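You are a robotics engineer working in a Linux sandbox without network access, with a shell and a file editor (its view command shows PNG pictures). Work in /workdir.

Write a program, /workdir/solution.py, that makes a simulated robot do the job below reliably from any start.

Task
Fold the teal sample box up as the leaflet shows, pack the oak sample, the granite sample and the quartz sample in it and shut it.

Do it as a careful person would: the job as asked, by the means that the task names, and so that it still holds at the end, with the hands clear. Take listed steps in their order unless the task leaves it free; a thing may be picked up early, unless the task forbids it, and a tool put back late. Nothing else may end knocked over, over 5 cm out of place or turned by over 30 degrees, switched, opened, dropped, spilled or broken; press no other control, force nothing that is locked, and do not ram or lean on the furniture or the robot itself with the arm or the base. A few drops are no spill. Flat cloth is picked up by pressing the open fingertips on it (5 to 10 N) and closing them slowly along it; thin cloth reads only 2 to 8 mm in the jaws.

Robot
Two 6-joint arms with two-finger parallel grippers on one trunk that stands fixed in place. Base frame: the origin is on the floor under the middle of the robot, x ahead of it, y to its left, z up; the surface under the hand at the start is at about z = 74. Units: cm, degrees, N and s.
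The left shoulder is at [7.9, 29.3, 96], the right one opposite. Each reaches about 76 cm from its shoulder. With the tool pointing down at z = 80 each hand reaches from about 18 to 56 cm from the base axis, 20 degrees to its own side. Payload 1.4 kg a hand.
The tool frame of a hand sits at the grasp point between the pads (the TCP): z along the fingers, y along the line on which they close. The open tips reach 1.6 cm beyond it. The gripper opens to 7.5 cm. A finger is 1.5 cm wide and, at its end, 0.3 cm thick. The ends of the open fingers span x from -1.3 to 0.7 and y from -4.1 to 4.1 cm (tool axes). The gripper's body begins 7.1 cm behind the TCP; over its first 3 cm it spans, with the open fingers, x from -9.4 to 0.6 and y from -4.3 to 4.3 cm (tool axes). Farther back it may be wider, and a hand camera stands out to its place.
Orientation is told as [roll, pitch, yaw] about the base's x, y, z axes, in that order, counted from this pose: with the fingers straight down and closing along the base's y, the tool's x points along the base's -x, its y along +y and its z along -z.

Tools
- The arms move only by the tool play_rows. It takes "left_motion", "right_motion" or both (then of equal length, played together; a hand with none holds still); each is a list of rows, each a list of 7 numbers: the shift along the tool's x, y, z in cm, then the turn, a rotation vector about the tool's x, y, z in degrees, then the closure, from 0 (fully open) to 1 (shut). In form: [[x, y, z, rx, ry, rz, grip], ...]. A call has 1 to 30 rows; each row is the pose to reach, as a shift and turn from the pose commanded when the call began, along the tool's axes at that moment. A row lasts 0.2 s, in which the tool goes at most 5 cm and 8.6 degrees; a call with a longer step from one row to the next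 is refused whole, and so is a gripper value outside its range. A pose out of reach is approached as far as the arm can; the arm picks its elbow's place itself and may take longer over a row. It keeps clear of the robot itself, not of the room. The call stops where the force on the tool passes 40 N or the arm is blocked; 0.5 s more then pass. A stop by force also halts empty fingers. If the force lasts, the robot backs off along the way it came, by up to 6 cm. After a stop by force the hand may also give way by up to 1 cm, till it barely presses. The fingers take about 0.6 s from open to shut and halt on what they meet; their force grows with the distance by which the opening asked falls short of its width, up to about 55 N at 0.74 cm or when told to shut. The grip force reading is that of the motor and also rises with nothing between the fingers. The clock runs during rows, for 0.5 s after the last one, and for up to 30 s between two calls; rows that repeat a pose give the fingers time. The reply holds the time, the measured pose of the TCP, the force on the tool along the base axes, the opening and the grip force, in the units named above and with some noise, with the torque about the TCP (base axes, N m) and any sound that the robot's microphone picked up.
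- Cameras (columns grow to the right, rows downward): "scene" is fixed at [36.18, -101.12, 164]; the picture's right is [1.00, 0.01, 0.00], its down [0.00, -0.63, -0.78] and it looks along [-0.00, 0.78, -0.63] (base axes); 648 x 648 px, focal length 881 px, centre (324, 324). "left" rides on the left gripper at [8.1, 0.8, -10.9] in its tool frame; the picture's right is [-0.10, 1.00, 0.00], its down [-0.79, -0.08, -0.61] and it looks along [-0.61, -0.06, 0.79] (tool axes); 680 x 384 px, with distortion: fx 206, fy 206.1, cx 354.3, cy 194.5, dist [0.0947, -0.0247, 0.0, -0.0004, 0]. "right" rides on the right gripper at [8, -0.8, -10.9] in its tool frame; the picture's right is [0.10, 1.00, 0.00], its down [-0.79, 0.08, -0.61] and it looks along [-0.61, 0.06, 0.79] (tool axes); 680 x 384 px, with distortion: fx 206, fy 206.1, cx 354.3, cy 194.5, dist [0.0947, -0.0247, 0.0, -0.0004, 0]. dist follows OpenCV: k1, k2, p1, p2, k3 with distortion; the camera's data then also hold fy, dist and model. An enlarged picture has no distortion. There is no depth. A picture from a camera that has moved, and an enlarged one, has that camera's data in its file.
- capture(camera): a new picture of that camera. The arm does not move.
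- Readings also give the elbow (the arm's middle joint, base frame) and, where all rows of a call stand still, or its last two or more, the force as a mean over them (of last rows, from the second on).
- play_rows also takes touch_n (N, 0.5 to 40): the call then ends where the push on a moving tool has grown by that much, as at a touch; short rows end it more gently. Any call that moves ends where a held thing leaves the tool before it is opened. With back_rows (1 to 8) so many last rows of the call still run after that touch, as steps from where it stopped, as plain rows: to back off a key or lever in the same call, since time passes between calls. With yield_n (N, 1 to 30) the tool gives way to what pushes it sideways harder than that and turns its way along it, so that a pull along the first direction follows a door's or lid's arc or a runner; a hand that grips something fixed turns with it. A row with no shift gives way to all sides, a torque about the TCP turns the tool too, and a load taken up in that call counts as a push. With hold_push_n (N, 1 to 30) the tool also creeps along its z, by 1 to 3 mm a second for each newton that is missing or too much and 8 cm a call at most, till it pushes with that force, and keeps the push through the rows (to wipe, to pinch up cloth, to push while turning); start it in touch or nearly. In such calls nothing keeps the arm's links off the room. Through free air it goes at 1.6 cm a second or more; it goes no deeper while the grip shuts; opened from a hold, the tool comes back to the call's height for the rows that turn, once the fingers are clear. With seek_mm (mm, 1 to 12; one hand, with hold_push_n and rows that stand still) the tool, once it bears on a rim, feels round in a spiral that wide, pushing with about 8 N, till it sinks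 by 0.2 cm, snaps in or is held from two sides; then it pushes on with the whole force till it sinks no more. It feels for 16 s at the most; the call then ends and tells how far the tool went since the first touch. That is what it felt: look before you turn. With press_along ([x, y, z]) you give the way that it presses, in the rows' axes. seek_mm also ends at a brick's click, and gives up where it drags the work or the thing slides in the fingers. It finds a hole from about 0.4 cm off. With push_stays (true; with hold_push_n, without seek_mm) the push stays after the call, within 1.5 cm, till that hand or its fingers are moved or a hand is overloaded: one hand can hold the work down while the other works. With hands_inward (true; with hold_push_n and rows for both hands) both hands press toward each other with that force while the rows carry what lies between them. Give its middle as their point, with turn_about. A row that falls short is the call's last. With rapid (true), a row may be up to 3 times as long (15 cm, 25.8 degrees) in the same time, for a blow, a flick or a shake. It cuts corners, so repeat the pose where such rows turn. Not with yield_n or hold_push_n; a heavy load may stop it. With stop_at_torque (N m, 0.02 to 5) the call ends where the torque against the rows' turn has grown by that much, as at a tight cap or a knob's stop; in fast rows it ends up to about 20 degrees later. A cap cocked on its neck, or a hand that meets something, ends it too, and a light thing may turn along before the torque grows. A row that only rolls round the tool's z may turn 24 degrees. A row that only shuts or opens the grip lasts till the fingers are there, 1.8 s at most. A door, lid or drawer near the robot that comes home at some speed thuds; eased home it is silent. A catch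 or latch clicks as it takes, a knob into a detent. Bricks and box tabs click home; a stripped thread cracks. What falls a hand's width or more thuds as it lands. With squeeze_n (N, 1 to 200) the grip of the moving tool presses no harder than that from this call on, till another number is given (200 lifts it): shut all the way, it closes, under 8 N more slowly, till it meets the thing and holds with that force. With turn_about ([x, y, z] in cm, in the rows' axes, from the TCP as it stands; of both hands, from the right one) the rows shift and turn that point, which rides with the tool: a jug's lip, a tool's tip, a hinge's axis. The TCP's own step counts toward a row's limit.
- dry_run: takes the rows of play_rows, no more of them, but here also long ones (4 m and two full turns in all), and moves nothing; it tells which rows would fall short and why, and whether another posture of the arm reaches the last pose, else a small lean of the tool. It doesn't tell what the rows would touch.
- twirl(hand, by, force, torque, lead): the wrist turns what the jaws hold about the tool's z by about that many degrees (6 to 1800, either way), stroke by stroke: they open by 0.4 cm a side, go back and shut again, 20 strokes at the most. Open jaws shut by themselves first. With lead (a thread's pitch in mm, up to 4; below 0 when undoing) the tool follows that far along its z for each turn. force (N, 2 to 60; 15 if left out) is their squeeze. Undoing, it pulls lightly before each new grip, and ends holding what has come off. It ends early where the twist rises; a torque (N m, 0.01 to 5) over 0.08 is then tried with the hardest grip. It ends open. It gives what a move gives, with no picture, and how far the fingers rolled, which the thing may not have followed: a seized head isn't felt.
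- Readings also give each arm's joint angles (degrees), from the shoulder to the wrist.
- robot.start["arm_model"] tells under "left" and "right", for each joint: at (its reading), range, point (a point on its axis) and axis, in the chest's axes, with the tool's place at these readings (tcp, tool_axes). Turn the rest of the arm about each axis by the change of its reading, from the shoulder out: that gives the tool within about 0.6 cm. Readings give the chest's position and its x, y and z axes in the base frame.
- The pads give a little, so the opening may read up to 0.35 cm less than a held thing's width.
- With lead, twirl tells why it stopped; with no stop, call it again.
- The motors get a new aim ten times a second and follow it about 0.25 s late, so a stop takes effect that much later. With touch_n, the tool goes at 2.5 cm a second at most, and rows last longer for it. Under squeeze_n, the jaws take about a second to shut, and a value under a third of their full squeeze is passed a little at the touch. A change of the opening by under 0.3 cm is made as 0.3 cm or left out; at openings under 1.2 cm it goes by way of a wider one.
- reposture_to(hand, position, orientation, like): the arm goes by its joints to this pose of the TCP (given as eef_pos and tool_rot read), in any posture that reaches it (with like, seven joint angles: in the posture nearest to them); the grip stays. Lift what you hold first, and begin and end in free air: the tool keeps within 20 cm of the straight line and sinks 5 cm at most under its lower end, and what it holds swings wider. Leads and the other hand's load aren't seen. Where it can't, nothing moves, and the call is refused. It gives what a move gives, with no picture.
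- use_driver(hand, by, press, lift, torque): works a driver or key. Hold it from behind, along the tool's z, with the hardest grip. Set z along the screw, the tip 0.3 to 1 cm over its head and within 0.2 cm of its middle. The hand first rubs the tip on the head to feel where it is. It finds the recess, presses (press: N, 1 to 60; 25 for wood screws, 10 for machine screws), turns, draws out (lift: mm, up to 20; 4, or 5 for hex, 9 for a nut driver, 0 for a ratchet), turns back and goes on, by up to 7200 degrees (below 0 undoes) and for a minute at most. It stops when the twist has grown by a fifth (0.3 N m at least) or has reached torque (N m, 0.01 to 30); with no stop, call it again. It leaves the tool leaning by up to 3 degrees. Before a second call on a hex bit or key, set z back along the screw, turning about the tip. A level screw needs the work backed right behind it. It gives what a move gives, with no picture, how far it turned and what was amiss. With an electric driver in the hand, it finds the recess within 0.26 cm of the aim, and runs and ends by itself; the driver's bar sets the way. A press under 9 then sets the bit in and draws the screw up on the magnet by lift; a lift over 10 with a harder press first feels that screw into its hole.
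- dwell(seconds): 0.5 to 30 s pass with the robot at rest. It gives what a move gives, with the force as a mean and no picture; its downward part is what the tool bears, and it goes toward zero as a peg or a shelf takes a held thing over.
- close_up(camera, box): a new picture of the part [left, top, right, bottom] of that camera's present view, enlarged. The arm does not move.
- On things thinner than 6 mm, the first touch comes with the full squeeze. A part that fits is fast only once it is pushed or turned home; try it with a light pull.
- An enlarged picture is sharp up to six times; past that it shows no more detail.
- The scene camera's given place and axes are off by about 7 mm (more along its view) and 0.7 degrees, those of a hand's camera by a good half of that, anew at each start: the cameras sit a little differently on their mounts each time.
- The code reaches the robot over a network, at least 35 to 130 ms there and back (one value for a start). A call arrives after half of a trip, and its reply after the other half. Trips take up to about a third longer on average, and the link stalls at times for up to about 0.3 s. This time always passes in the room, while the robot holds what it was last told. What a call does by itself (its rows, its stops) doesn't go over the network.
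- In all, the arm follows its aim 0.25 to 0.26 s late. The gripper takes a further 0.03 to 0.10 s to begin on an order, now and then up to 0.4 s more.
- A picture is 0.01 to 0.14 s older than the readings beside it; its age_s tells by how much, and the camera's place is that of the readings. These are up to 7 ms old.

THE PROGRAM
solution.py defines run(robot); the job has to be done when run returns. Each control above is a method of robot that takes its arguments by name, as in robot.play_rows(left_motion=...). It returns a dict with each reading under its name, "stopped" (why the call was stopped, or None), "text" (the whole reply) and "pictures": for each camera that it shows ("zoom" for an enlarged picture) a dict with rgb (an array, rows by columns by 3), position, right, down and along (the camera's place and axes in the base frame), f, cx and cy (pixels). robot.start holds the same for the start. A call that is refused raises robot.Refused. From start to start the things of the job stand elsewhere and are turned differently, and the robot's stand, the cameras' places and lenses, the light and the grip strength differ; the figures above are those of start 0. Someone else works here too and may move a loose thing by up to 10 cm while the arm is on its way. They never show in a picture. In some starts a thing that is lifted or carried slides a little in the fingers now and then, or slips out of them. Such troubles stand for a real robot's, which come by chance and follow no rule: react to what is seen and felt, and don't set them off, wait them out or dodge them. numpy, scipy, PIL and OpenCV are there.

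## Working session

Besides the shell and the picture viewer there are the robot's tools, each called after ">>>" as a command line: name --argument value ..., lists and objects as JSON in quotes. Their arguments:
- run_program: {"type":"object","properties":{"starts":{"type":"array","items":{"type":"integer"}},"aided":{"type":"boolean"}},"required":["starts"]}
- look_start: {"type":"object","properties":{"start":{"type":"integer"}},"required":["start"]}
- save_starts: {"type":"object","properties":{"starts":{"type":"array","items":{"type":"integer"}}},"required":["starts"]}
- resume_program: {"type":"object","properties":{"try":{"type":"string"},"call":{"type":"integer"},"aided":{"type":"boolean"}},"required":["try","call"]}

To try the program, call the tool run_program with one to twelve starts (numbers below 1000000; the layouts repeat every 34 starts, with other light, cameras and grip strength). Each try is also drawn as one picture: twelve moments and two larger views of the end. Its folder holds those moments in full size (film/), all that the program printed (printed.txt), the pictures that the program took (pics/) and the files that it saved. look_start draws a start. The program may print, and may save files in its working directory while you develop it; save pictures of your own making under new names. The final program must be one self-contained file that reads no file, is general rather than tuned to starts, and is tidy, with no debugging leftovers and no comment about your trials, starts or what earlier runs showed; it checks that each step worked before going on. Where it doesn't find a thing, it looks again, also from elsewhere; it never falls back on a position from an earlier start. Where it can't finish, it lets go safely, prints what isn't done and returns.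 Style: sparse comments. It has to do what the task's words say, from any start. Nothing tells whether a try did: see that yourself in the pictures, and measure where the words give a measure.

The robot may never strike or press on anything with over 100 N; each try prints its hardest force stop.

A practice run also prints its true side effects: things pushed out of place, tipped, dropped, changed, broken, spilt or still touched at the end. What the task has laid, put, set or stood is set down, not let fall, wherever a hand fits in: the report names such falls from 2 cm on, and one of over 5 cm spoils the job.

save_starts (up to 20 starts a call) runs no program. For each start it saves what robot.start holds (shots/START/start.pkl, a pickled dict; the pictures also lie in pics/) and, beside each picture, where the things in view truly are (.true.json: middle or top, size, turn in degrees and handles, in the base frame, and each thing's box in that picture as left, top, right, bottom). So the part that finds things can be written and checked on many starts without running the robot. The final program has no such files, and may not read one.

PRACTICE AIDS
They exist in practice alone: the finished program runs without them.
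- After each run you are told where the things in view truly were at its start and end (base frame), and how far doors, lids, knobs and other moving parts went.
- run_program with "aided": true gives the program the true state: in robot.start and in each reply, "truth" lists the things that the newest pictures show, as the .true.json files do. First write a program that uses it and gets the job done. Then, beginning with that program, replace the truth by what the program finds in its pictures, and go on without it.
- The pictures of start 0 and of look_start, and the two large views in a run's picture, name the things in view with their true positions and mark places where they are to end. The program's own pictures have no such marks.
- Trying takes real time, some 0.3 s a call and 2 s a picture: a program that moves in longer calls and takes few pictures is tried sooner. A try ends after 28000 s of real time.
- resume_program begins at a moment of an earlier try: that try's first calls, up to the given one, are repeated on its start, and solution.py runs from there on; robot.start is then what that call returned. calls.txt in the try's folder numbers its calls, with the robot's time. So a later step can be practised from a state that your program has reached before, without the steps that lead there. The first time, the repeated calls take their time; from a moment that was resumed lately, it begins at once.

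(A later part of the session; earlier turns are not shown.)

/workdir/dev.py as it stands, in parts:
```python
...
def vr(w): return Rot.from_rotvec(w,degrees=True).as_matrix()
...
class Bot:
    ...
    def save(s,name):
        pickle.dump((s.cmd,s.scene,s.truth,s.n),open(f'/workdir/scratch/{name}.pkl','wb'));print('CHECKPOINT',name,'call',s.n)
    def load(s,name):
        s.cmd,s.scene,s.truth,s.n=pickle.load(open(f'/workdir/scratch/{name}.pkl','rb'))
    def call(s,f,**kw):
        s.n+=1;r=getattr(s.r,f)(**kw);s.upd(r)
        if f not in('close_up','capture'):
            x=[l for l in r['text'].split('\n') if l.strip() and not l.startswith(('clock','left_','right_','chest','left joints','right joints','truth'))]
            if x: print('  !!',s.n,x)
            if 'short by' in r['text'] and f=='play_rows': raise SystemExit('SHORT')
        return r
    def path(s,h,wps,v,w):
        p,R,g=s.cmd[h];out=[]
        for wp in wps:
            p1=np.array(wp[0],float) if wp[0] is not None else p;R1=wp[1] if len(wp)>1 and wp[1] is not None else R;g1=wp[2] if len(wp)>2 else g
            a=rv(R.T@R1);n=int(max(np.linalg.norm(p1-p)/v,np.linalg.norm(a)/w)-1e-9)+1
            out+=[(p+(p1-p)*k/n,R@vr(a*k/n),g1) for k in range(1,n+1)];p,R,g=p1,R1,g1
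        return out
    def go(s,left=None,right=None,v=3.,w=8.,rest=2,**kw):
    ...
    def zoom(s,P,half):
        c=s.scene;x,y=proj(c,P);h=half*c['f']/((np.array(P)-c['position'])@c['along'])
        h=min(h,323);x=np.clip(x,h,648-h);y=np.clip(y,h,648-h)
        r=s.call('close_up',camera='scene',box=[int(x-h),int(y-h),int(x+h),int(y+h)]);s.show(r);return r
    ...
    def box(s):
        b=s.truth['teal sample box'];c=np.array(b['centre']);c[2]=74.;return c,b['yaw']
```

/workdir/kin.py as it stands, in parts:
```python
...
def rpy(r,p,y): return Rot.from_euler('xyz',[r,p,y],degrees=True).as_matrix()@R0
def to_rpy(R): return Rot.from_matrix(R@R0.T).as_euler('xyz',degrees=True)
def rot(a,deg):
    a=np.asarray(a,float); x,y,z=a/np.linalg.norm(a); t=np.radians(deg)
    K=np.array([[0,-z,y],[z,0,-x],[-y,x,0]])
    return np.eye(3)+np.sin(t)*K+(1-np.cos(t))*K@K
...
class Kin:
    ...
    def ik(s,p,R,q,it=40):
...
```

```bash
cd /workdir; cat solution.py; ls scratch tools; ls runs/017_start18 runs/017_start18/pics | head -50; cat shots/18/pics/000_scene.true.json | head -c 6000
```

```text
import sys,os;sys.path.insert(0,'/workdir')
from dev import *
def run(robot):
    b=Bot(robot);b.load('e2')
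    c,yaw=b.box();Rb=rot([0,0,1],yaw)
    def W(u,v,h,R,g=1,off=(0,0,1.6)): return (c+Rb@[u,v,h]-R@off,R,g)
    R=Rb@rot([0,1,0],-12)@rot([1,0,0],-15)@rpy(0,0,-90)
    g=.2
    X=lambda u,h:W(u,5,h,R,g,(0,-3.75*(1-g),1.6))
    b.go(left=[X(-15.6,5),X(-15.6,0)])
    b.go(left=[X(-15.6,-1.5)],v=1)
    b.go(left=[X(-11.5,-1.2)],v=.5)
    Z=lambda:b.zoom(c+Rb@[-9,0,3],14)
    Z()
    for u,h in[(-11,.5),(-10.7,1.5),(-10.5,2.5)]:
        b.go(left=[X(u,h)],v=.4);Z()
    b.save('e3')
    for u in [-9.5,-8.5,-7.5,-6.5,-5]:
        b.go(left=[X(u,2.5)],v=.5);Z()
        b.quiet=True
        b.go(left=[X(-14.5,2)],v=1);Z()
        b.quiet=False
    b.call('dwell',seconds=20)
    Z()
    b.save('e4')
scratch:
a.png
blank.png
e0.pkl
e1.pkl
e2.pkl
e3.pkl
e4.pkl
k.py
leaf.png
m0.png
m1.png
m2.png
m3.png
p.py
probes.pkl
rect.png
top.py

tools:
mont.py
rect.py
rel.py
summ.py
runs/017_start18:
calls.txt
film
film.png
log.pkl
pics
printed.txt
solution.py

runs/017_start18/pics:
557_zoom.json
557_zoom.png
561_zoom.json
561_zoom.png
563_zoom.json
563_zoom.png
565_zoom.json
565_zoom.png
568_zoom.json
568_zoom.png
570_zoom.json
570_zoom.png
572_zoom.json
572_zoom.png
574_zoom.json
574_zoom.png
576_zoom.json
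576_zoom.png
579_zoom.json
579_zoom.png
581_zoom.json
581_zoom.png
583_zoom.json
583_zoom.png
585_zoom.json
585_zoom.png
588_zoom.json
588_zoom.png
590_zoom.json
590_zoom.png
593_zoom.json
593_zoom.png
{"time_s": 0.0, "things": [{"name": "teal sample box", "centre": [46.4, 4.6, 74.1], "size": [19.3, 16.3, 0.3], "yaw": -8.0, "tilt": 0, "foot_top_z": [74.0, 74.3], "box": [300, 309, 454, 413]}, {"name": "oak sample", "centre": [68.5, 42.4, 75.0], "size": [10.0, 4.6, 2.0], "yaw": -97.0, "tilt": 0, "foot_top_z": [74.0, 76.0], "box": [93, 487, 174, 574]}, {"name": "teal sample box inside", "top": [46.4, 4.8, 74.3], "size": [16.6, 12.6], "yaw": -8.0}, {"name": "granite sample", "centre": [42.6, -19.9, 75.0], "size": [10.0, 4.6, 2.0], "yaw": 170.0, "tilt": 0, "foot_top_z": [74.0, 76.0], "box": [399, 246, 454, 283]}, {"name": "quartz sample", "centre": [70.6, -18.6, 75.0], "size": [10.0, 4.6, 2.0], "yaw": 112.0, "tilt": 0, "foot_top_z": [74.0, 76.0], "box": [266, 224, 294, 265]}, {"name": "teal sample box left front ear", "centre": [32.9, -4.3, 74.1], "handles": [[33.5, -6.6, 74.1]], "moves": "turns", "axis": [-0.99, 0.15, 0.0], "pivot": [33.2, -1.3, 74.1], "now": -0.0, "shut_open": [90.0, 0.0], "box": [455, 320, 489, 350]}, {"name": "teal sample box left back ear", "centre": [36.0, 16.8, 74.1], "handles": [[37.3, 18.8, 74.1]], "moves": "turns", "axis": [0.99, -0.15, 0.0], "pivot": [35.5, 14.1, 74.1], "now": 0.0, "shut_open": [90.0, 0.0], "box": [410, 412, 453, 450]}, {"name": "teal sample box inner wall", "centre": [44.0, -11.4, 74.1], "handles": [[43.8, -13.0, 74.1]], "moves": "turns", "axis": [-0.99, 0.15, 0.0], "pivot": [44.4, -9.0, 74.1], "now": -0.0, "shut_open": [90.0, 0.0], "box": [357, 275, 468, 319]}, {"name": "teal sample box wall top", "centre": [44.4, -8.7, 74.1], "moves":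 "turns", "axis": [-0.99, 0.15, 0.0], "pivot": [44.5, -8.3, 74.1], "now": -0.0, "shut_open": [90.0, 0.0], "box": [355, 290, 462, 321]}, {"name": "teal sample box left side", "centre": [34.4, 6.4, 74.1], "moves": "turns", "axis": [0.15, 0.99, 0.0], "pivot": [36.9, 6.0, 74.1], "now": 0.0, "shut_open": [90.0, 0.0], "box": [421, 342, 483, 423]}, {"name": "teal sample box front wall", "centre": [44.9, -5.9, 74.1], "moves": "turns", "axis": [-0.99, 0.15, 0.0], "pivot": [45.2, -3.5, 74.1], "now": -0.0, "shut_open": [90.0, 0.0], "box": [342, 291, 463, 341]}, {"name": "teal sample box left lid wing", "centre": [38.6, 27.0, 74.1], "handles": [[37.3, 28.4, 74.1]], "moves": "turns", "axis": [0.15, 0.99, 0.0], "pivot": [40.4, 26.5, 74.1], "now": 0.0, "shut_open": [90.0, 0.0], "box": [367, 440, 422, 525]}, {"name": "teal sample box back wall", "centre": [48.0, 15.1, 74.1], "moves": "turns", "axis": [0.99, -0.15, 0.0], "pivot": [47.6, 12.7, 74.1], "now": -0.0, "shut_open": [90.0, 0.0], "box": [285, 373, 421, 439]}, {"name": "teal sample box lid", "centre": [49.5, 25.1, 74.1], "moves": "turns", "axis": [0.99, -0.15, 0.0], "pivot": [48.3, 17.5, 74.1], "now": 0.0, "shut_open": [90.0, 0.0], "box": [235, 397, 406, 528]}, {"name": "teal sample box right front ear", "centre": [56.8, -7.8, 74.1], "handles": [[56.1, -10.0, 74.1]], "moves": "turns", "axis": [-0.99, 0.15, 0.0], "pivot": [57.3, -4.9, 74.1], "now": -0.0, "shut_open": [90.0, 0.0], "box": [317, 284, 354, 309]}, {"name": "teal sample box lid flap", "centre": [50.9, 34.6, 74.1], "handles": [[51.1, 35.9, 74.1]], "moves": "turns", "axis": [0.99, -0.15, 0.0], "pivot": [50.6, 32.6, 74.1], "now": 0.0, "shut_open": [90.0, 0.0], "box": [231, 477, 361, 550]}]}
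```

View /workdir/scratch/leaf.png

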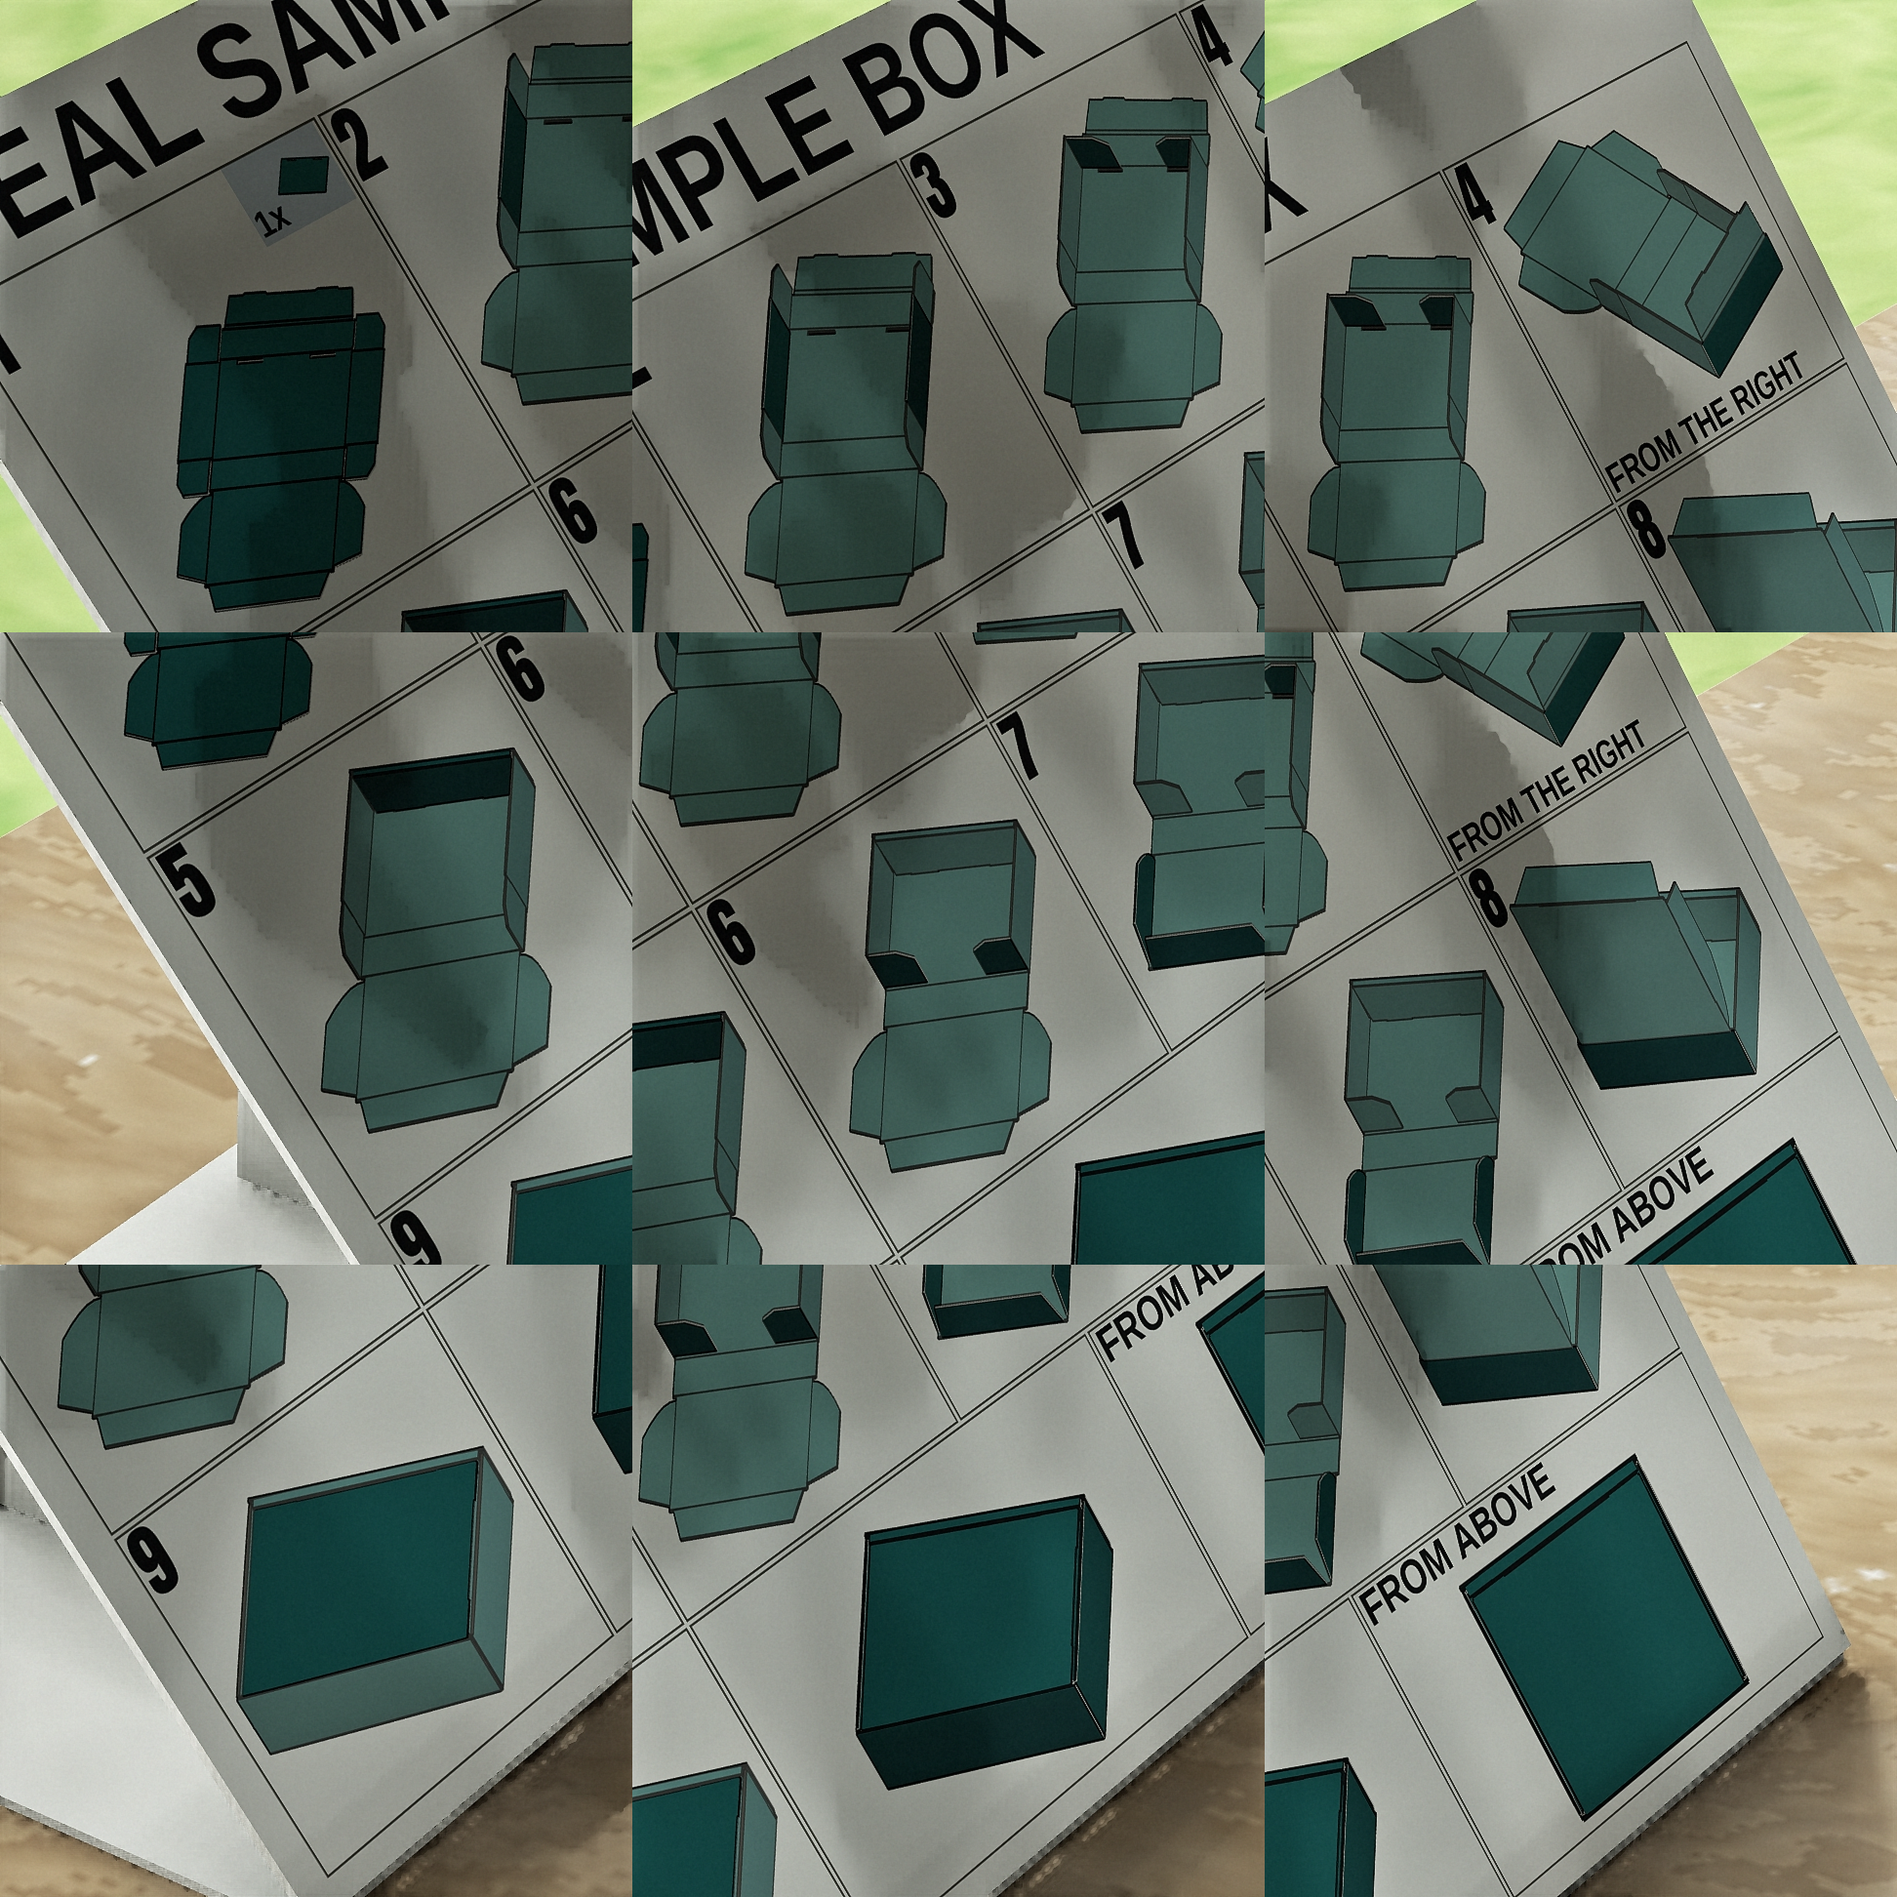

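View /workdir/scratch/rect.png

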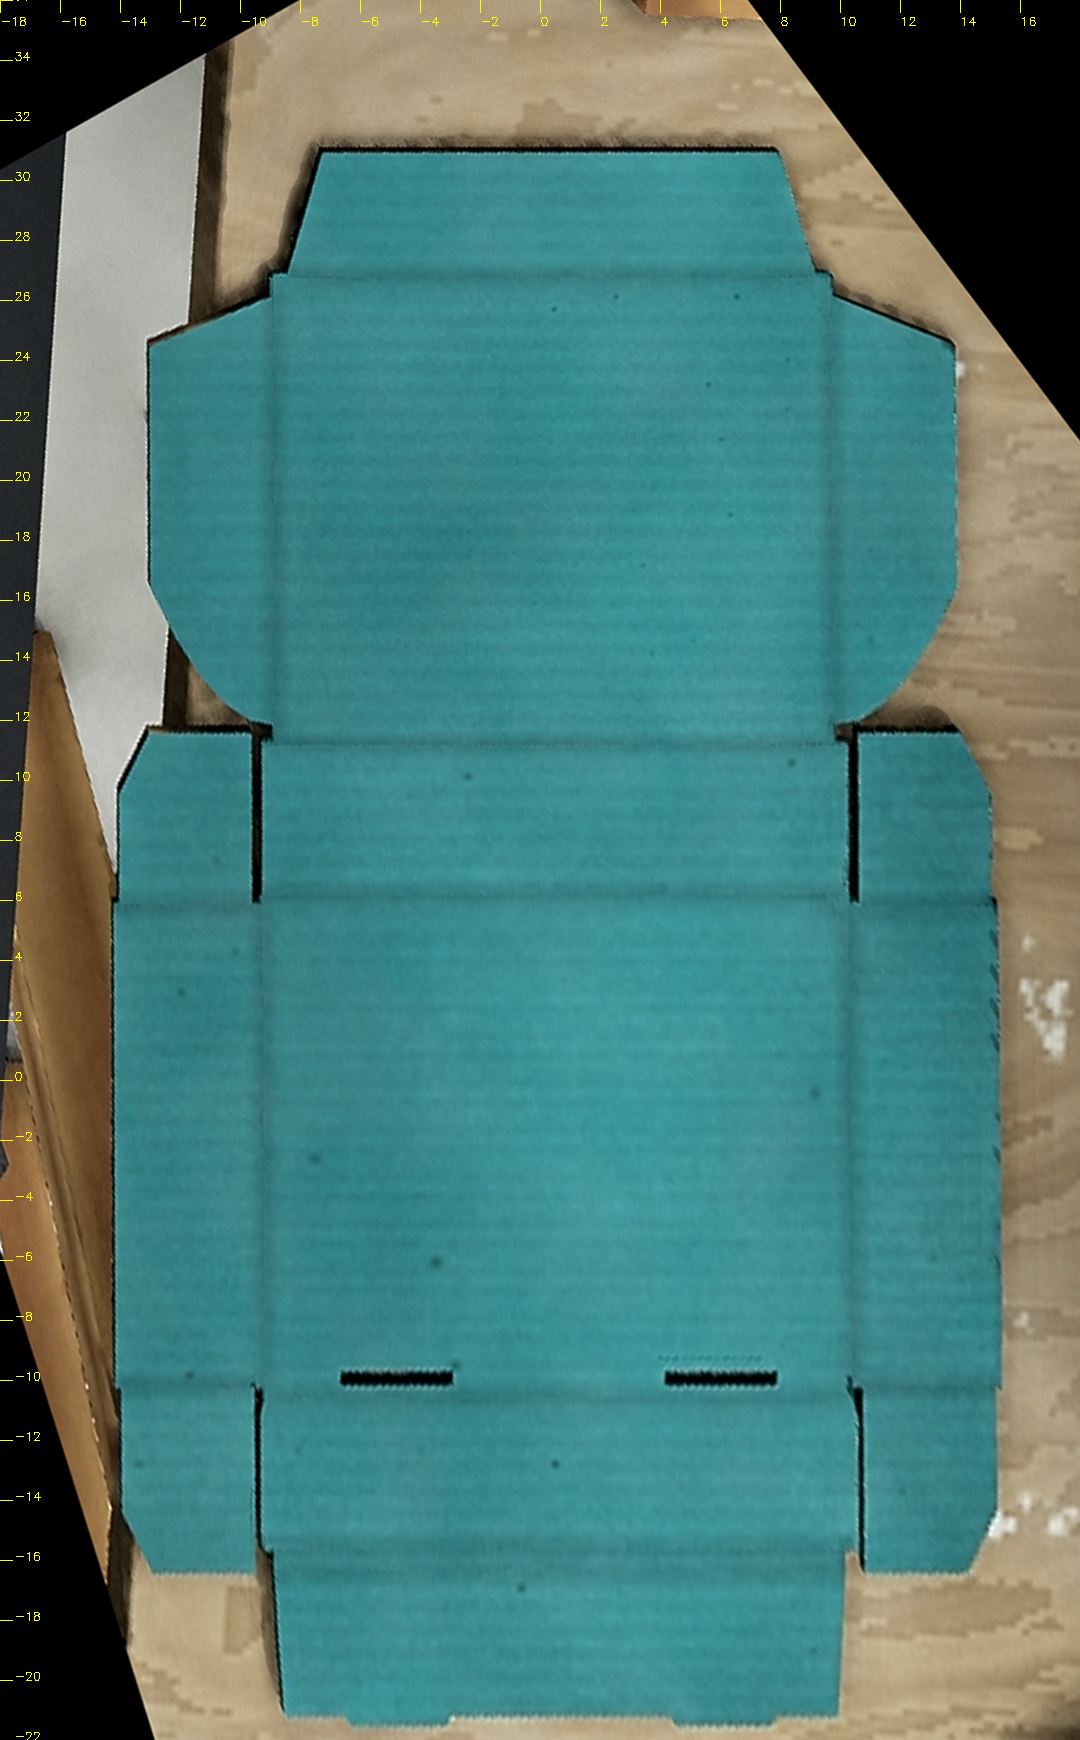

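View /workdir/runs/017_start18/film.png

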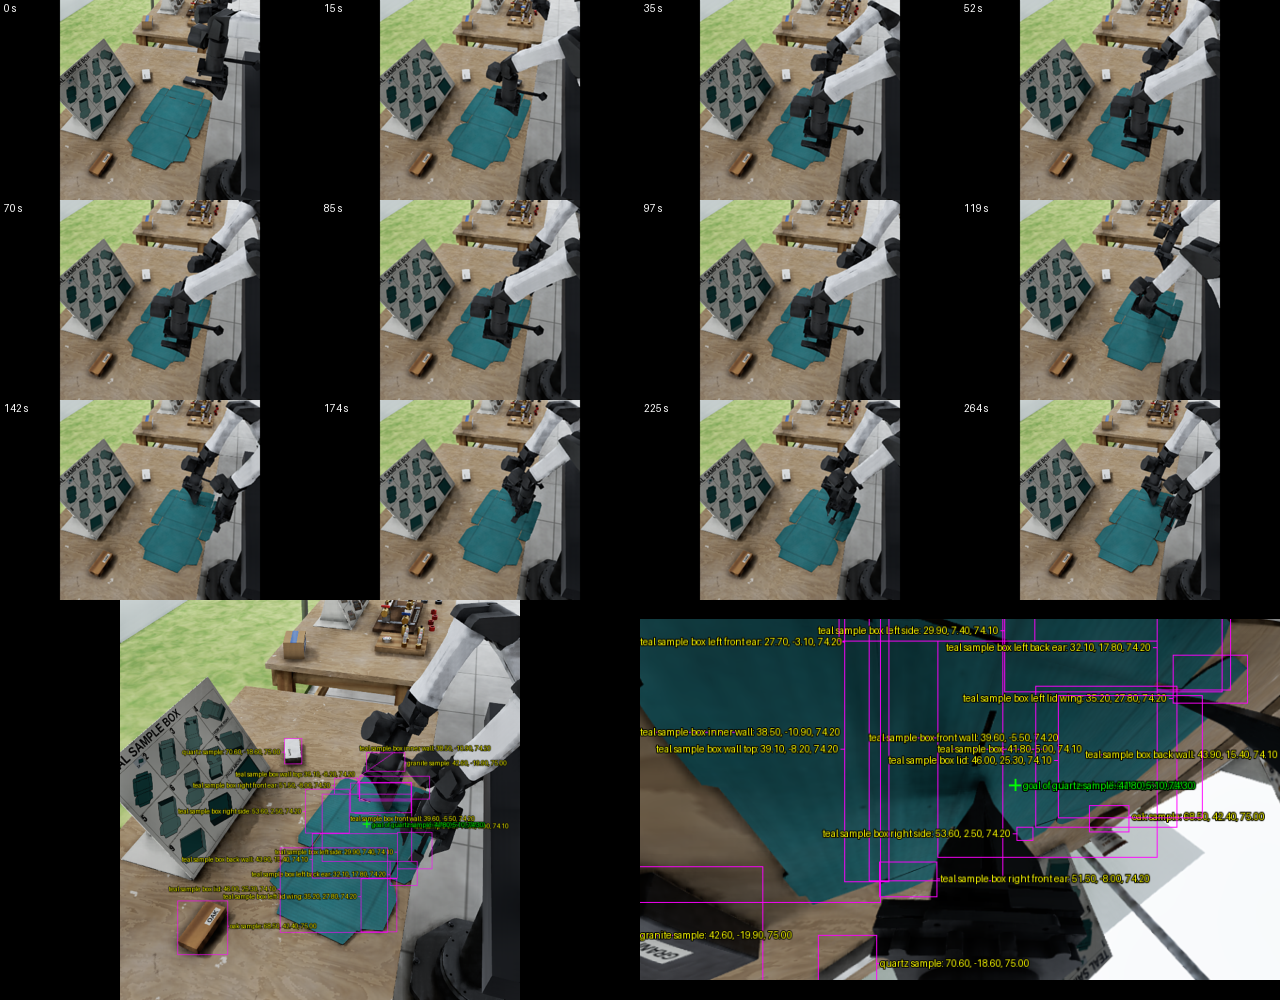

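```bash
cd /workdir; cat mock.py; cat runs/016_start18/solution.py; cat runs/015_start18/solution.py | head -40; cat > solution.py <<'E'
import sys,os;sys.path.insert(0,'/workdir')
from dev import *
def run(robot):
    b=Bot(robot)
    c,yaw=b.box();Rb=rot([0,0,1],yaw)
    def W(u,v,h,R,g=1,off=(0,0,1.6)): return (c+Rb@[u,v,h]-R@off,R,g)
    Rr=Rb@rpy(0,0,0);Rl=Rb@rpy(-18,0,0)
    X=lambda v,h:W(0,v,h,Rl,0,(0,3.75,1.6))
    b.go(left=[X(34,15),X(34,2)])
    b.go(right=[W(0,3,15,Rr,0),W(0,3,2,Rr,0)])
    b.go(right=[W(0,3,-1.8,Rr,0)],v=.7)
    b.go(left=[X(34,-.7)],v=.5)
    b.go(left=[X(29.5,-.7)],v=.7)
    Z=lambda:b.zoom(c+Rb@[0,20,5],20)
    Z()
    b.save('f0')
    A=lambda a,r=16.6:X(13.06+r*np.cos(np.radians(a)),r*np.sin(np.radians(a))+.5)
    for a in (8,16,24,32,40):
        b.go(left=[A(a)],v=1.2,rest=0);Z()
    b.save('f1')
    b.go(left=[A(40,24)]);Z()
    b.call('dwell',seconds=10);Z()
E
python mock.py 18
```

```text
import sys,runpy,json
from dev import *
class Mock:
    def __init__(s,n):
        s.start=pickle.load(open(f'/workdir/shots/{n}/start.pkl','rb'))
        s.start['truth']=[t for c in('scene','left','right') for t in json.load(open(f'/workdir/shots/{n}/pics/000_{c}.true.json'))['things']]
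        s.r=dict(s.start);s.k={h:Kin(s.start['arm_model'][h]) for h in('left','right')}
    def play_rows(s,**kw):
        for h in s.k:
            m=kw.get(h+'_motion')
            if m:
                p=np.array(s.r[h+'_eef_pos']);R=rpy(*s.r[h+'_tool_rot']);q=np.array(s.r[h+'_joint angles'])[J]
                for row in m:
                    p1=p+R@row[:3];R1=R@vr(row[3:6]);q,e=s.k[h].ik(p1,R1,q)
                s.r[h+'_eef_pos']=list(p1);s.r[h+'_tool_rot']=list(to_rpy(R1));s.r[h+'_joint angles']=list(np.insert(q,2,0))
        return dict(s.r)
    def __getattr__(s,n): return lambda **k: dict(s.r)
import io,contextlib
buf=io.StringIO()
try:
    with contextlib.redirect_stdout(buf): runpy.run_path('solution.py')['run'](Mock(int(sys.argv[1])))
    print('mock ok')
except SystemExit as e: print(e)
import sys,os;sys.path.insert(0,'/workdir')
from dev import *
def run(robot):
    b=Bot(robot);b.quiet=True
    c,yaw=b.box();Rb=rot([0,0,1],yaw)
    def W(u,v,h,R,g=1,off=(0,0,1.6)): return (c+Rb@[u,v,h]-R@off,R,g)
    rng=np.random.default_rng(0);D=[]
    def probe(h,poses):
        p,R,g=b.cmd[h]
        r=b.r.dry_run(**{h+'_motion':[[float(x) for x in(*(R.T@(q-p)),*rv(R.T@Q),g)] for q,Q in poses]});b.n+=1
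        o='left' if h=='right' else 'right'
        D.append((h,poses,g,r['text'],b.last[o+'_joint angles'],b.cmd[o][2],b.last[h+'_joint angles']))
    if type(robot).__name__=='Mock': probe=lambda *a:0
    b.go(left=[([36,15,85],rpy(0,0,0),1)],right=[([30,-55,100],rpy(0,0,0),1)])
    for i in range(150):
        R=rot([1,0,0],rng.uniform(-40,25))@rot([0,1,0],rng.uniform(-35,20))@rpy(0,0,rng.uniform(-150,60))
        y=rng.uniform(-5,25);z=rng.uniform(75,85)
        probe('left',[(np.array([40,y,z]),R),(np.array([5,y,z]),R)])
    for k in range(8):
        R=rot([1,0,0],rng.uniform(0,35))@rot([0,1,0],rng.uniform(-25,0))@rpy(0,0,rng.uniform(-50,110))
        p=np.array([rng.uniform(32,44),-5,80])
        b.go(left=[([36,32,85],rpy(0,0,0),k%2)]);b.go(right=[(p,R,k//2%2)],rest=4)
        for i in range(40):
            R=rot([1,0,0],rng.uniform(-45,5))@rot([0,1,0],rng.uniform(-30,5))@rpy(0,0,rng.uniform(-120,50))
            q=p+[rng.uniform(-10,8),-5,rng.uniform(-3,4)]
            probe('left',[(q+[0,32,0],R),(q,R)])
    pickle.dump(D,open('probes.pkl','wb'))
    RR=Rb@rpy(25,-15,0);RL=Rb@rpy(-15,-10,0)
    b.go(right=[([36,-20,85],RR,1)]);b.quiet=False
    b.go(left=[W(0,5,6,RL),W(0,5,1,RL)]);b.go(left=[W(0,5,-1.2,RL)],v=1)
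    p=b.cmd['left'][0]
    b.go(left=[(p+[-11,0,0],)],v=.7)
    b.go(left=[(p+[-8,0,0],),(p+[-8,0,8],)],v=1)
    b.zoom(c,25)
    c,yaw=b.box();Rb=rot([0,0,1],yaw);RR=Rb@rpy(25,-10,0)
    R=Rb@rot([0,1,0],-6)@rot([1,0,0],-15)@rpy(0,0,-90)
    X=lambda u,h:W(u,5,h,R,1)
    b.go(left=[W(-10,12,10,Rb@rpy(0,0,-90)),X(-15.6,5)],right=[W(-2,-6,8,RR),W(-2,-6,1,RR)])
    b.go(right=[W(-2,-6,-3,RR)],left=[X(-15.6,-2.3)],v=1)
    b.go(left=[X(-13,-2.3)],v=.5)
    Z=lambda:b.zoom(c+Rb@[-9,0,3],14)
    Z()
    for u,h in[(-12.5,-.5),(-12,1),(-11.5,2)]:
        b.go(left=[X(u,h)],v=.4);Z()
    b.save('e1')
    for u in [-10.5,-9,-8,-7,-6,-5]:
        b.go(left=[X(u,2.3)],v=.5);Z()
        b.quiet=True
        b.go(left=[X(-14.5,1.8)],v=1);Z()
        b.quiet=False
    b.call('dwell',seconds=20)
    Z()
    b.save('e2')
import sys,os;sys.path.insert(0,'/workdir')
from dev import *
def run(robot):
    b=Bot(robot);b.quiet=True
    c,yaw=b.box();Rb=rot([0,0,1],yaw)
    def W(u,v,h,R,g=1,off=(0,0,1.6)): return (c+Rb@[u,v,h]-R@off,R,g)
    rng=np.random.default_rng(0);D=[]
    def probe(h,poses):
        p,R,g=b.cmd[h]
        r=b.r.dry_run(**{h+'_motion':[[float(x) for x in(*(R.T@(q-p)),*rv(R.T@Q),g)] for q,Q in poses]});b.n+=1
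        o='left' if h=='right' else 'right'
        D.append((h,poses,g,r['text'],b.last[o+'_joint angles'],b.cmd[o][2],b.last[h+'_joint angles']))
    if hasattr(robot,'k'): probe=lambda *a:0
    b.go(left=[([36,15,85],rpy(0,0,0),1)],right=[([30,-55,100],rpy(0,0,0),1)])
    for i in range(150):
        R=rot([1,0,0],rng.uniform(-40,25))@rot([0,1,0],rng.uniform(-35,20))@rpy(0,0,rng.uniform(-150,60))
        y=rng.uniform(-5,25);z=rng.uniform(75,85)
        probe('left',[(np.array([40,y,z]),R),(np.array([5,y,z]),R)])
    for k in range(8):
        R=rot([1,0,0],rng.uniform(0,35))@rot([0,1,0],rng.uniform(-25,0))@rpy(0,0,rng.uniform(-50,110))
        p=np.array([rng.uniform(32,44),-5,80])
        b.go(left=[([36,32,85],rpy(0,0,0),k%2)]);b.go(right=[(p,R,k//2%2)],rest=4)
        for i in range(40):
            R=rot([1,0,0],rng.uniform(-45,5))@rot([0,1,0],rng.uniform(-30,5))@rpy(0,0,rng.uniform(-120,50))
            q=p+[rng.uniform(-10,8),-5,rng.uniform(-3,4)]
            probe('left',[(q+[0,32,0],R),(q,R)])
    pickle.dump(D,open('probes.pkl','wb'))
    RR=Rb@rpy(25,-15,0);RL=Rb@rpy(-15,-10,0)
    b.go(right=[([36,-20,85],RR,1)]);b.quiet=False
    b.go(left=[W(0,5,6,RL),W(0,5,1,RL)]);b.go(left=[W(0,5,-1.2,RL)],v=1)
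    p=b.cmd['left'][0]
    b.go(left=[(p+[-6.5,0,0],)],v=.7)
    b.go(left=[(p+[-6.5,0,8],)],v=1)
    b.zoom(c,25)
    c,yaw=b.box();Rb=rot([0,0,1],yaw);RR=Rb@rpy(25,-10,0)
    R=Rb@rot([0,1,0],-6)@rot([1,0,0],-15)@rpy(0,0,-90)
    X=lambda u,h:W(u,5,h,R,1)
    b.go(left=[W(-10,12,10,Rb@rpy(0,0,-90)),X(-15.6,5)],right=[W(-2,-6,8,RR),W(-2,-6,1,RR)])
    b.go(right=[W(-2,-6,-3,RR)],left=[X(-15.6,-2.3)],v=1)
    b.go(left=[X(-13,-2.3)],v=.5)
UNREACHABLE left [48.69 33.62 92.61] [-16.33   0.09  -7.27] [ -9.17  58.61  30.45  88.    74.38 -17.09] 3.831139739269002 at call 0
```

```bash
cd /workdir; cat > solution.py <<'E'
import sys,os;sys.path.insert(0,'/workdir')
from dev import *
def run(robot):
    b=Bot(robot)
    c,yaw=b.box();Rb=rot([0,0,1],yaw)
    def W(u,v,h,R,g=1,off=(0,0,1.6)): return (c+Rb@[u,v,h]-R@off,R,g)
    Rr=Rb@rpy(0,-12,0);Rl=Rb@rpy(-18,-15,0)
    X=lambda v,h:W(-1,v,h,Rl,0,(-.6,3.75,1.6))
    b.go(left=[X(34,12),X(34,2)])
    b.go(right=[W(-1,3,12,Rr,0),W(-1,3,2,Rr,0)])
    b.go(right=[W(-1,3,-1.8,Rr,0)],v=.7)
    b.go(left=[X(34,-.7)],v=.5)
    b.go(left=[X(29.5,-.7)],v=.7)
    Z=lambda:b.zoom(c+Rb@[0,20,5],20)
    Z()
    b.save('f0')
    A=lambda a,r=16.6:X(13.06+r*np.cos(np.radians(a)),r*np.sin(np.radians(a))+.5)
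    for a in (8,16,24,32,40):
        b.go(left=[A(a)],v=1.2,rest=0);Z()
    b.save('f1')
    b.go(left=[A(30,25)]);Z()
    b.call('dwell',seconds=10);Z()
E
python mock.py 18
```

```text
UNREACHABLE right [43.97  5.59 88.8 ] [ -0.02 -10.79  -7.18] [42.13 61.35 32.96 77.23 98.15 48.81] 0.9461227544817196 at call 1
```

```bash
cd /workdir; sed -i 's/Rr=Rb@rpy(0,-12,0)/Rr=rpy(0,-22,45)/' solution.py; python mock.py 18; python -c "
import pickle
m=pickle.load(open('shots/0/start.pkl','rb'))['arm_model']['left']
for k in m: print(k,m[k])"
```

```text
mock ok
at [21.24, 20.65, 0.0, 86.09, 72.28, 90.37, 20.98]
range [[-148.0, 173.0], [-88.0, 118.0], [0.0, 0.0], [2.0, 175.0], [-88.0, 88.0], [2.0, 178.0], [-118.0, 118.0]]
point [[6.0, 30.0, -4.09], [7.86, 29.27, 0.0], [7.86, 29.27, 0.0], [16.54, 25.9, 24.7], [40.02, 16.77, 23.39], [43.82, 15.3, 16.06], [40.2, 16.73, 12.47]]
axis [[0.0, 0.0, -1.0], [0.3623, 0.9321, 0.0], [0.0, 0.0, 0.0], [0.3623, 0.9321, 0.0], [0.3623, 0.9321, 0.0], [0.9319, -0.3623, 0.0171], [-0.0183, 0.0002, 0.9998]]
slides [False, False, False, False, False, False, False]
tcp [36.04, 16.75, -0.71]
tool_axes [[-0.9998, 0.0045, -0.0183], [0.0045, 1.0, -0.0001], [0.0183, -0.0002, -0.9998]]
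```

>>> run_program --starts '[18]' --aided true

```text
start 18: the program ran to its end; ended at 34 s after 20 calls; force stops 0; side effects: sample box is still touched; picture: runs/018_start18/film.png
truly, at the start (base frame, cm): teal sample box middle [46.4, 4.6, 74.1], turned -8.0 degrees; oak sample middle [68.5, 42.4, 75.0], turned -97.0 degrees; teal sample box inside top [46.4, 4.8, 74.3], turned -8.0 degrees; granite sample middle [42.6, -19.9, 75.0], turned 170.0 degrees; quartz sample middle [70.6, -18.6, 75.0], turned 112.0 degrees; teal sample box left front ear middle [32.9, -4.3, 74.1], turned to -0.0 degrees (shut 90.0, open 0.0); teal sample box left back ear middle [36.0, 16.8, 74.1], turned to 0.0 degrees (shut 90.0, open 0.0); teal sample box inner wall middle [44.0, -11.4, 74.1], turned to -0.0 degrees (shut 90.0, open 0.0); teal sample box wall top middle [44.4, -8.7, 74.1], turned to -0.0 degrees (shut 90.0, open 0.0); teal sample box left side middle [34.4, 6.4, 74.1], turned to 0.0 degrees (shut 90.0, open 0.0); teal sample box front wall middle [44.9, -5.9, 74.1], turned to -0.0 degrees (shut 90.0, open 0.0); teal sample box left lid wing middle [38.6, 27.0, 74.1], turned to 0.0 degrees (shut 90.0, open 0.0); teal sample box back wall middle [48.0, 15.1, 74.1], turned to -0.0 degrees (shut 90.0, open 0.0); teal sample box lid middle [49.5, 25.1, 74.1], turned to 0.0 degrees (shut 90.0, open 0.0); teal sample box right front ear middle [56.8, -7.8, 74.1], turned to -0.0 degrees (shut 90.0, open 0.0); teal sample box lid flap middle [50.9, 34.6, 74.1], turned to 0.0 degrees (shut 90.0, open 0.0)
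truly, at the end (base frame, cm): teal sample box middle [46.5, 4.6, 74.1], turned -9.0 degrees; oak sample middle [68.5, 42.4, 75.0], turned -97.0 degrees; teal sample box inside top [46.5, 4.8, 74.3], turned -9.0 degrees; granite sample middle [42.6, -19.9, 75.0], turned 170.0 degrees; quartz sample middle [70.6, -18.6, 75.0], turned 112.0 degrees; teal sample box back wall middle [48.0, 15.2, 74.1], turned to -0.0 degrees (shut 90.0, open 0.0); teal sample box left side middle [34.5, 6.4, 74.2], turned to 0.0 degrees (shut 90.0, open 0.0); teal sample box front wall middle [44.9, -5.9, 74.2], turned to 0.0 degrees (shut 90.0, open 0.0); teal sample box right side middle [58.4, 2.8, 74.2], turned to 0.0 degrees (shut 90.0, open 0.0); teal sample box left back ear middle [36.1, 16.9, 74.2], turned to 0.1 degrees (shut 90.0, open 0.0); teal sample box lid flap middle [51.0, 34.7, 75.1], turned to 0.8 degrees (shut 90.0, open 0.0); teal sample box right back ear middle [60.0, 13.3, 74.2], turned to 0.1 degrees (shut 90.0, open 0.0); teal sample box wall top middle [44.5, -8.6, 74.2], turned to 0.0 degrees (shut 90.0, open 0.0); teal sample box left front ear middle [32.9, -4.2, 74.2], turned to 0.0 degrees (shut 90.0, open 0.0); teal sample box right front ear middle [56.8, -7.8, 74.2], turned to 0.0 degrees (shut 90.0, open 0.0); teal sample box inner wall middle [44.1, -11.3, 74.2], turned to 0.0 degrees (shut 90.0, open 0.0)
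truly, parts that move: teal sample box left front ear turns from 90 (shut) to 0 (open) degrees: -0 at the start, -0 to -0 on the way, 0 at the end; teal sample box left back ear turns from 90 (shut) to 0 (open) degrees: 0 at the start, 0 to 0.1 on the way, 0.1 at the end; teal sample box inner wall turns from 90 (shut) to 0 (open) degrees: -0 at the start, -0 to -0 on the way, 0 at the end; teal sample box wall top turns from 90 (shut) to 0 (open) degrees: -0 at the start, -0 to -0 on the way, 0 at the end; teal sample box left side turns from 90 (shut) to 0 (open) degrees: 0 at the start, 0 to 0 on the way, 0 at the end; teal sample box front wall turns from 90 (shut) to 0 (open) degrees: -0 at the start, -0 to 0.1 on the way, 0 at the end; teal sample box left lid wing turns from 90 (shut) to 0 (open) degrees: 0 at the start, 0 to 0 on the way, 0 at the end; teal sample box back wall turns from 90 (shut) to 0 (open) degrees: -0 at the start, -0 to 11.1 on the way, -0 at the end
1 l [48.45 35.54 78.43] [-18. -15.  -8.] err [0.34 0.08 0.7 ] [ 0.8 -0.7 -0.1] F [0.4, 0.06, 0.47] w 7.5 
2 r [45.4   7.29 77.48] [ -0. -22.  45.] err [0.5  0.12 0.99] [ 0.6 -0.7 -0.5] F [0.2, 0.26, 0.26] w 7.5 
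3 r [45.4   7.29 73.68] [ -0. -22.  45.] err [0.52 0.21 2.87] [ 0.7 -0.8 -0.3] F [-1.15, -2.34, 9.15] w 7.49 
4 l [48.45 35.54 75.73] [-18. -15.  -8.] err [0.36 0.1  0.9 ] [ 0.8 -0.7 -0.1] F [-0.32, 0.89, 4.02] w 7.49 
5 l [47.83 31.09 75.73] [-18. -15.  -8.] err [1.11 3.42 0.58] [ 6.1 -2.   1.7] F [0.24, 6.0, 5.95] w 7.5 
   pic 6 ([46.4, 4.6, 74.1], -8.0, 0) {}
CHECKPOINT f0 call 6
7 l [47.83 31.09 79.24] [-18. -15.  -8.] err [ 0.87  2.25 -0.74] [ 4.2 -2.1  0.6] F [0.7, 3.5, -0.7] w 7.5 
   pic 8 ([46.4, 4.6, 74.1], -8.0, 0) {'back wall': 2.5, 'lid': 2.8}
9 l [47.76 30.61 81.51] [-18. -15.  -8.] err [ 0.93  2.37 -0.71] [ 4.3 -2.5  0.6] F [1.6, 5.1, -0.2] w 7.5 
   pic 10 ([46.4, 4.6, 74.1], -8.0, 0) {'back wall': 5.3, 'lid': 6.1}
11 l [47.65 29.82 83.69] [-18. -15.  -8.] err [ 0.98  2.6  -0.76] [ 4.8 -2.3  0.8] F [0.2, 4.8, 1.0] w 7.5 
   pic 12 ([46.4, 4.6, 74.1], -8.0, 0) {'lid flap': 1.4, 'back wall': 7.6, 'lid': 9.6}
13 l [47.5  28.75 85.73] [-18. -15.  -8.] err [ 1.03  2.86 -0.59] [ 5.2 -2.7  1. ] F [-0.2, 5.6, 0.0] w 7.5 
   pic 14 ([46.4, 4.6, 74.1], -9.0, 0) {'lid flap': 2.5, 'back wall': 10.1, 'lid': 13.3}
15 l [47.31 27.4  87.6 ] [-18. -15.  -8.] err [ 1.09  3.17 -0.42] [ 5.6 -2.9  1.1] F [0.3, 5.6, 1.7] w 7.5 
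   pic 16 ([46.4, 4.6, 74.1], -9.0, 0) {'lid flap': 3.2, 'back wall': 11.1, 'lid': 18.7}
CHECKPOINT f1 call 16
17 l [48.55 36.25 89.43] [-18. -15.  -8.] err [ 0.04 -0.05  0.14] [ 0.8 -0.2  0.1] F [-1.98, -0.57, -0.28] w 7.5 
   pic 18 ([46.4, 4.6, 74.1], -9.0, 0) {'lid flap': 0.8}
   pic 20 ([46.5, 4.6, 74.1], -9.0, 0) {'lid flap': 0.8}
```

```bash
cd /workdir
cat > solution.py <<'E'
import sys,os;sys.path.insert(0,'/workdir')
from dev import *
def run(robot):
    b=Bot(robot);b.load('f1')
    c,yaw=b.box();Rb=rot([0,0,1],yaw)
    def W(u,v,h,R,g=1,off=(0,0,1.6)): return (c+Rb@[u,v,h]-R@off,R,g)
    X=lambda v,h,l=-18,p=-15:W(-1,v,h,Rb@rpy(l,p,0),0,(-.6,3.75,1.6))
    Z=lambda:b.zoom(c+Rb@[0,16,8],22)
    A=lambda a,r=16.6,l=-18,p=-15:X(13.06+r*np.cos(np.radians(a)),r*np.sin(np.radians(a))+.5,l,p)
    for a,l,p in ((48,-10,-20),(56,-2,-25),(64,5,-30),(72,10,-30)):
        b.go(left=[A(a,16.6,l,p)],v=1.2,rest=0);Z()
    b.save('f2')
    b.go(left=[A(65,22,10,-40),A(40,27,0,-35)]);Z()
    b.call('dwell',seconds=10);Z()
    b.call('dwell',seconds=30);Z()
    b.save('f3')
E
cat > mock.py <<'E'
import sys,runpy,json
from dev import *
import dev
class Mock:
    def __init__(s,n):
        s.start=pickle.load(open(f'/workdir/shots/{n}/start.pkl','rb'))
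        s.start['truth']=[t for c in('scene','left','right') for t in json.load(open(f'/workdir/shots/{n}/pics/000_{c}.true.json'))['things']]
        s.r=dict(s.start);s.k={h:Kin(s.start['arm_model'][h]) for h in('left','right')}
    def put(s,h,p1,R1):
        q=np.array(s.r[h+'_joint angles'])[J];q,e=s.k[h].ik(p1,R1,q)
        s.r[h+'_eef_pos']=list(p1);s.r[h+'_tool_rot']=list(to_rpy(R1));s.r[h+'_joint angles']=list(np.insert(q,2,0))
    def play_rows(s,**kw):
        for h in s.k:
            m=kw.get(h+'_motion')
            if m:
                p=np.array(s.r[h+'_eef_pos']);R=rpy(*s.r[h+'_tool_rot'])
                for row in m: s.put(h,p+R@row[:3],R@vr(row[3:6]))
        r=dict(s.r);r.pop('truth');return r
    def __getattr__(s,n): return lambda **k: {k:v for k,v in s.r.items() if k!='truth'}
_l=Bot.load
def load(s,n):
    _l(s,n)
    for h in s.cmd: s.r.put(h,*s.cmd[h][:2])
    s.last=dict(s.r.r)
Bot.load=load;Bot.save=lambda s,n:0
import io,contextlib
buf=io.StringIO()
try:
    with contextlib.redirect_stdout(buf): runpy.run_path('solution.py')['run'](Mock(int(sys.argv[1])))
    print('mock ok')
except SystemExit as e: print(e)
E
python mock.py 18
```

```text
mock ok
```

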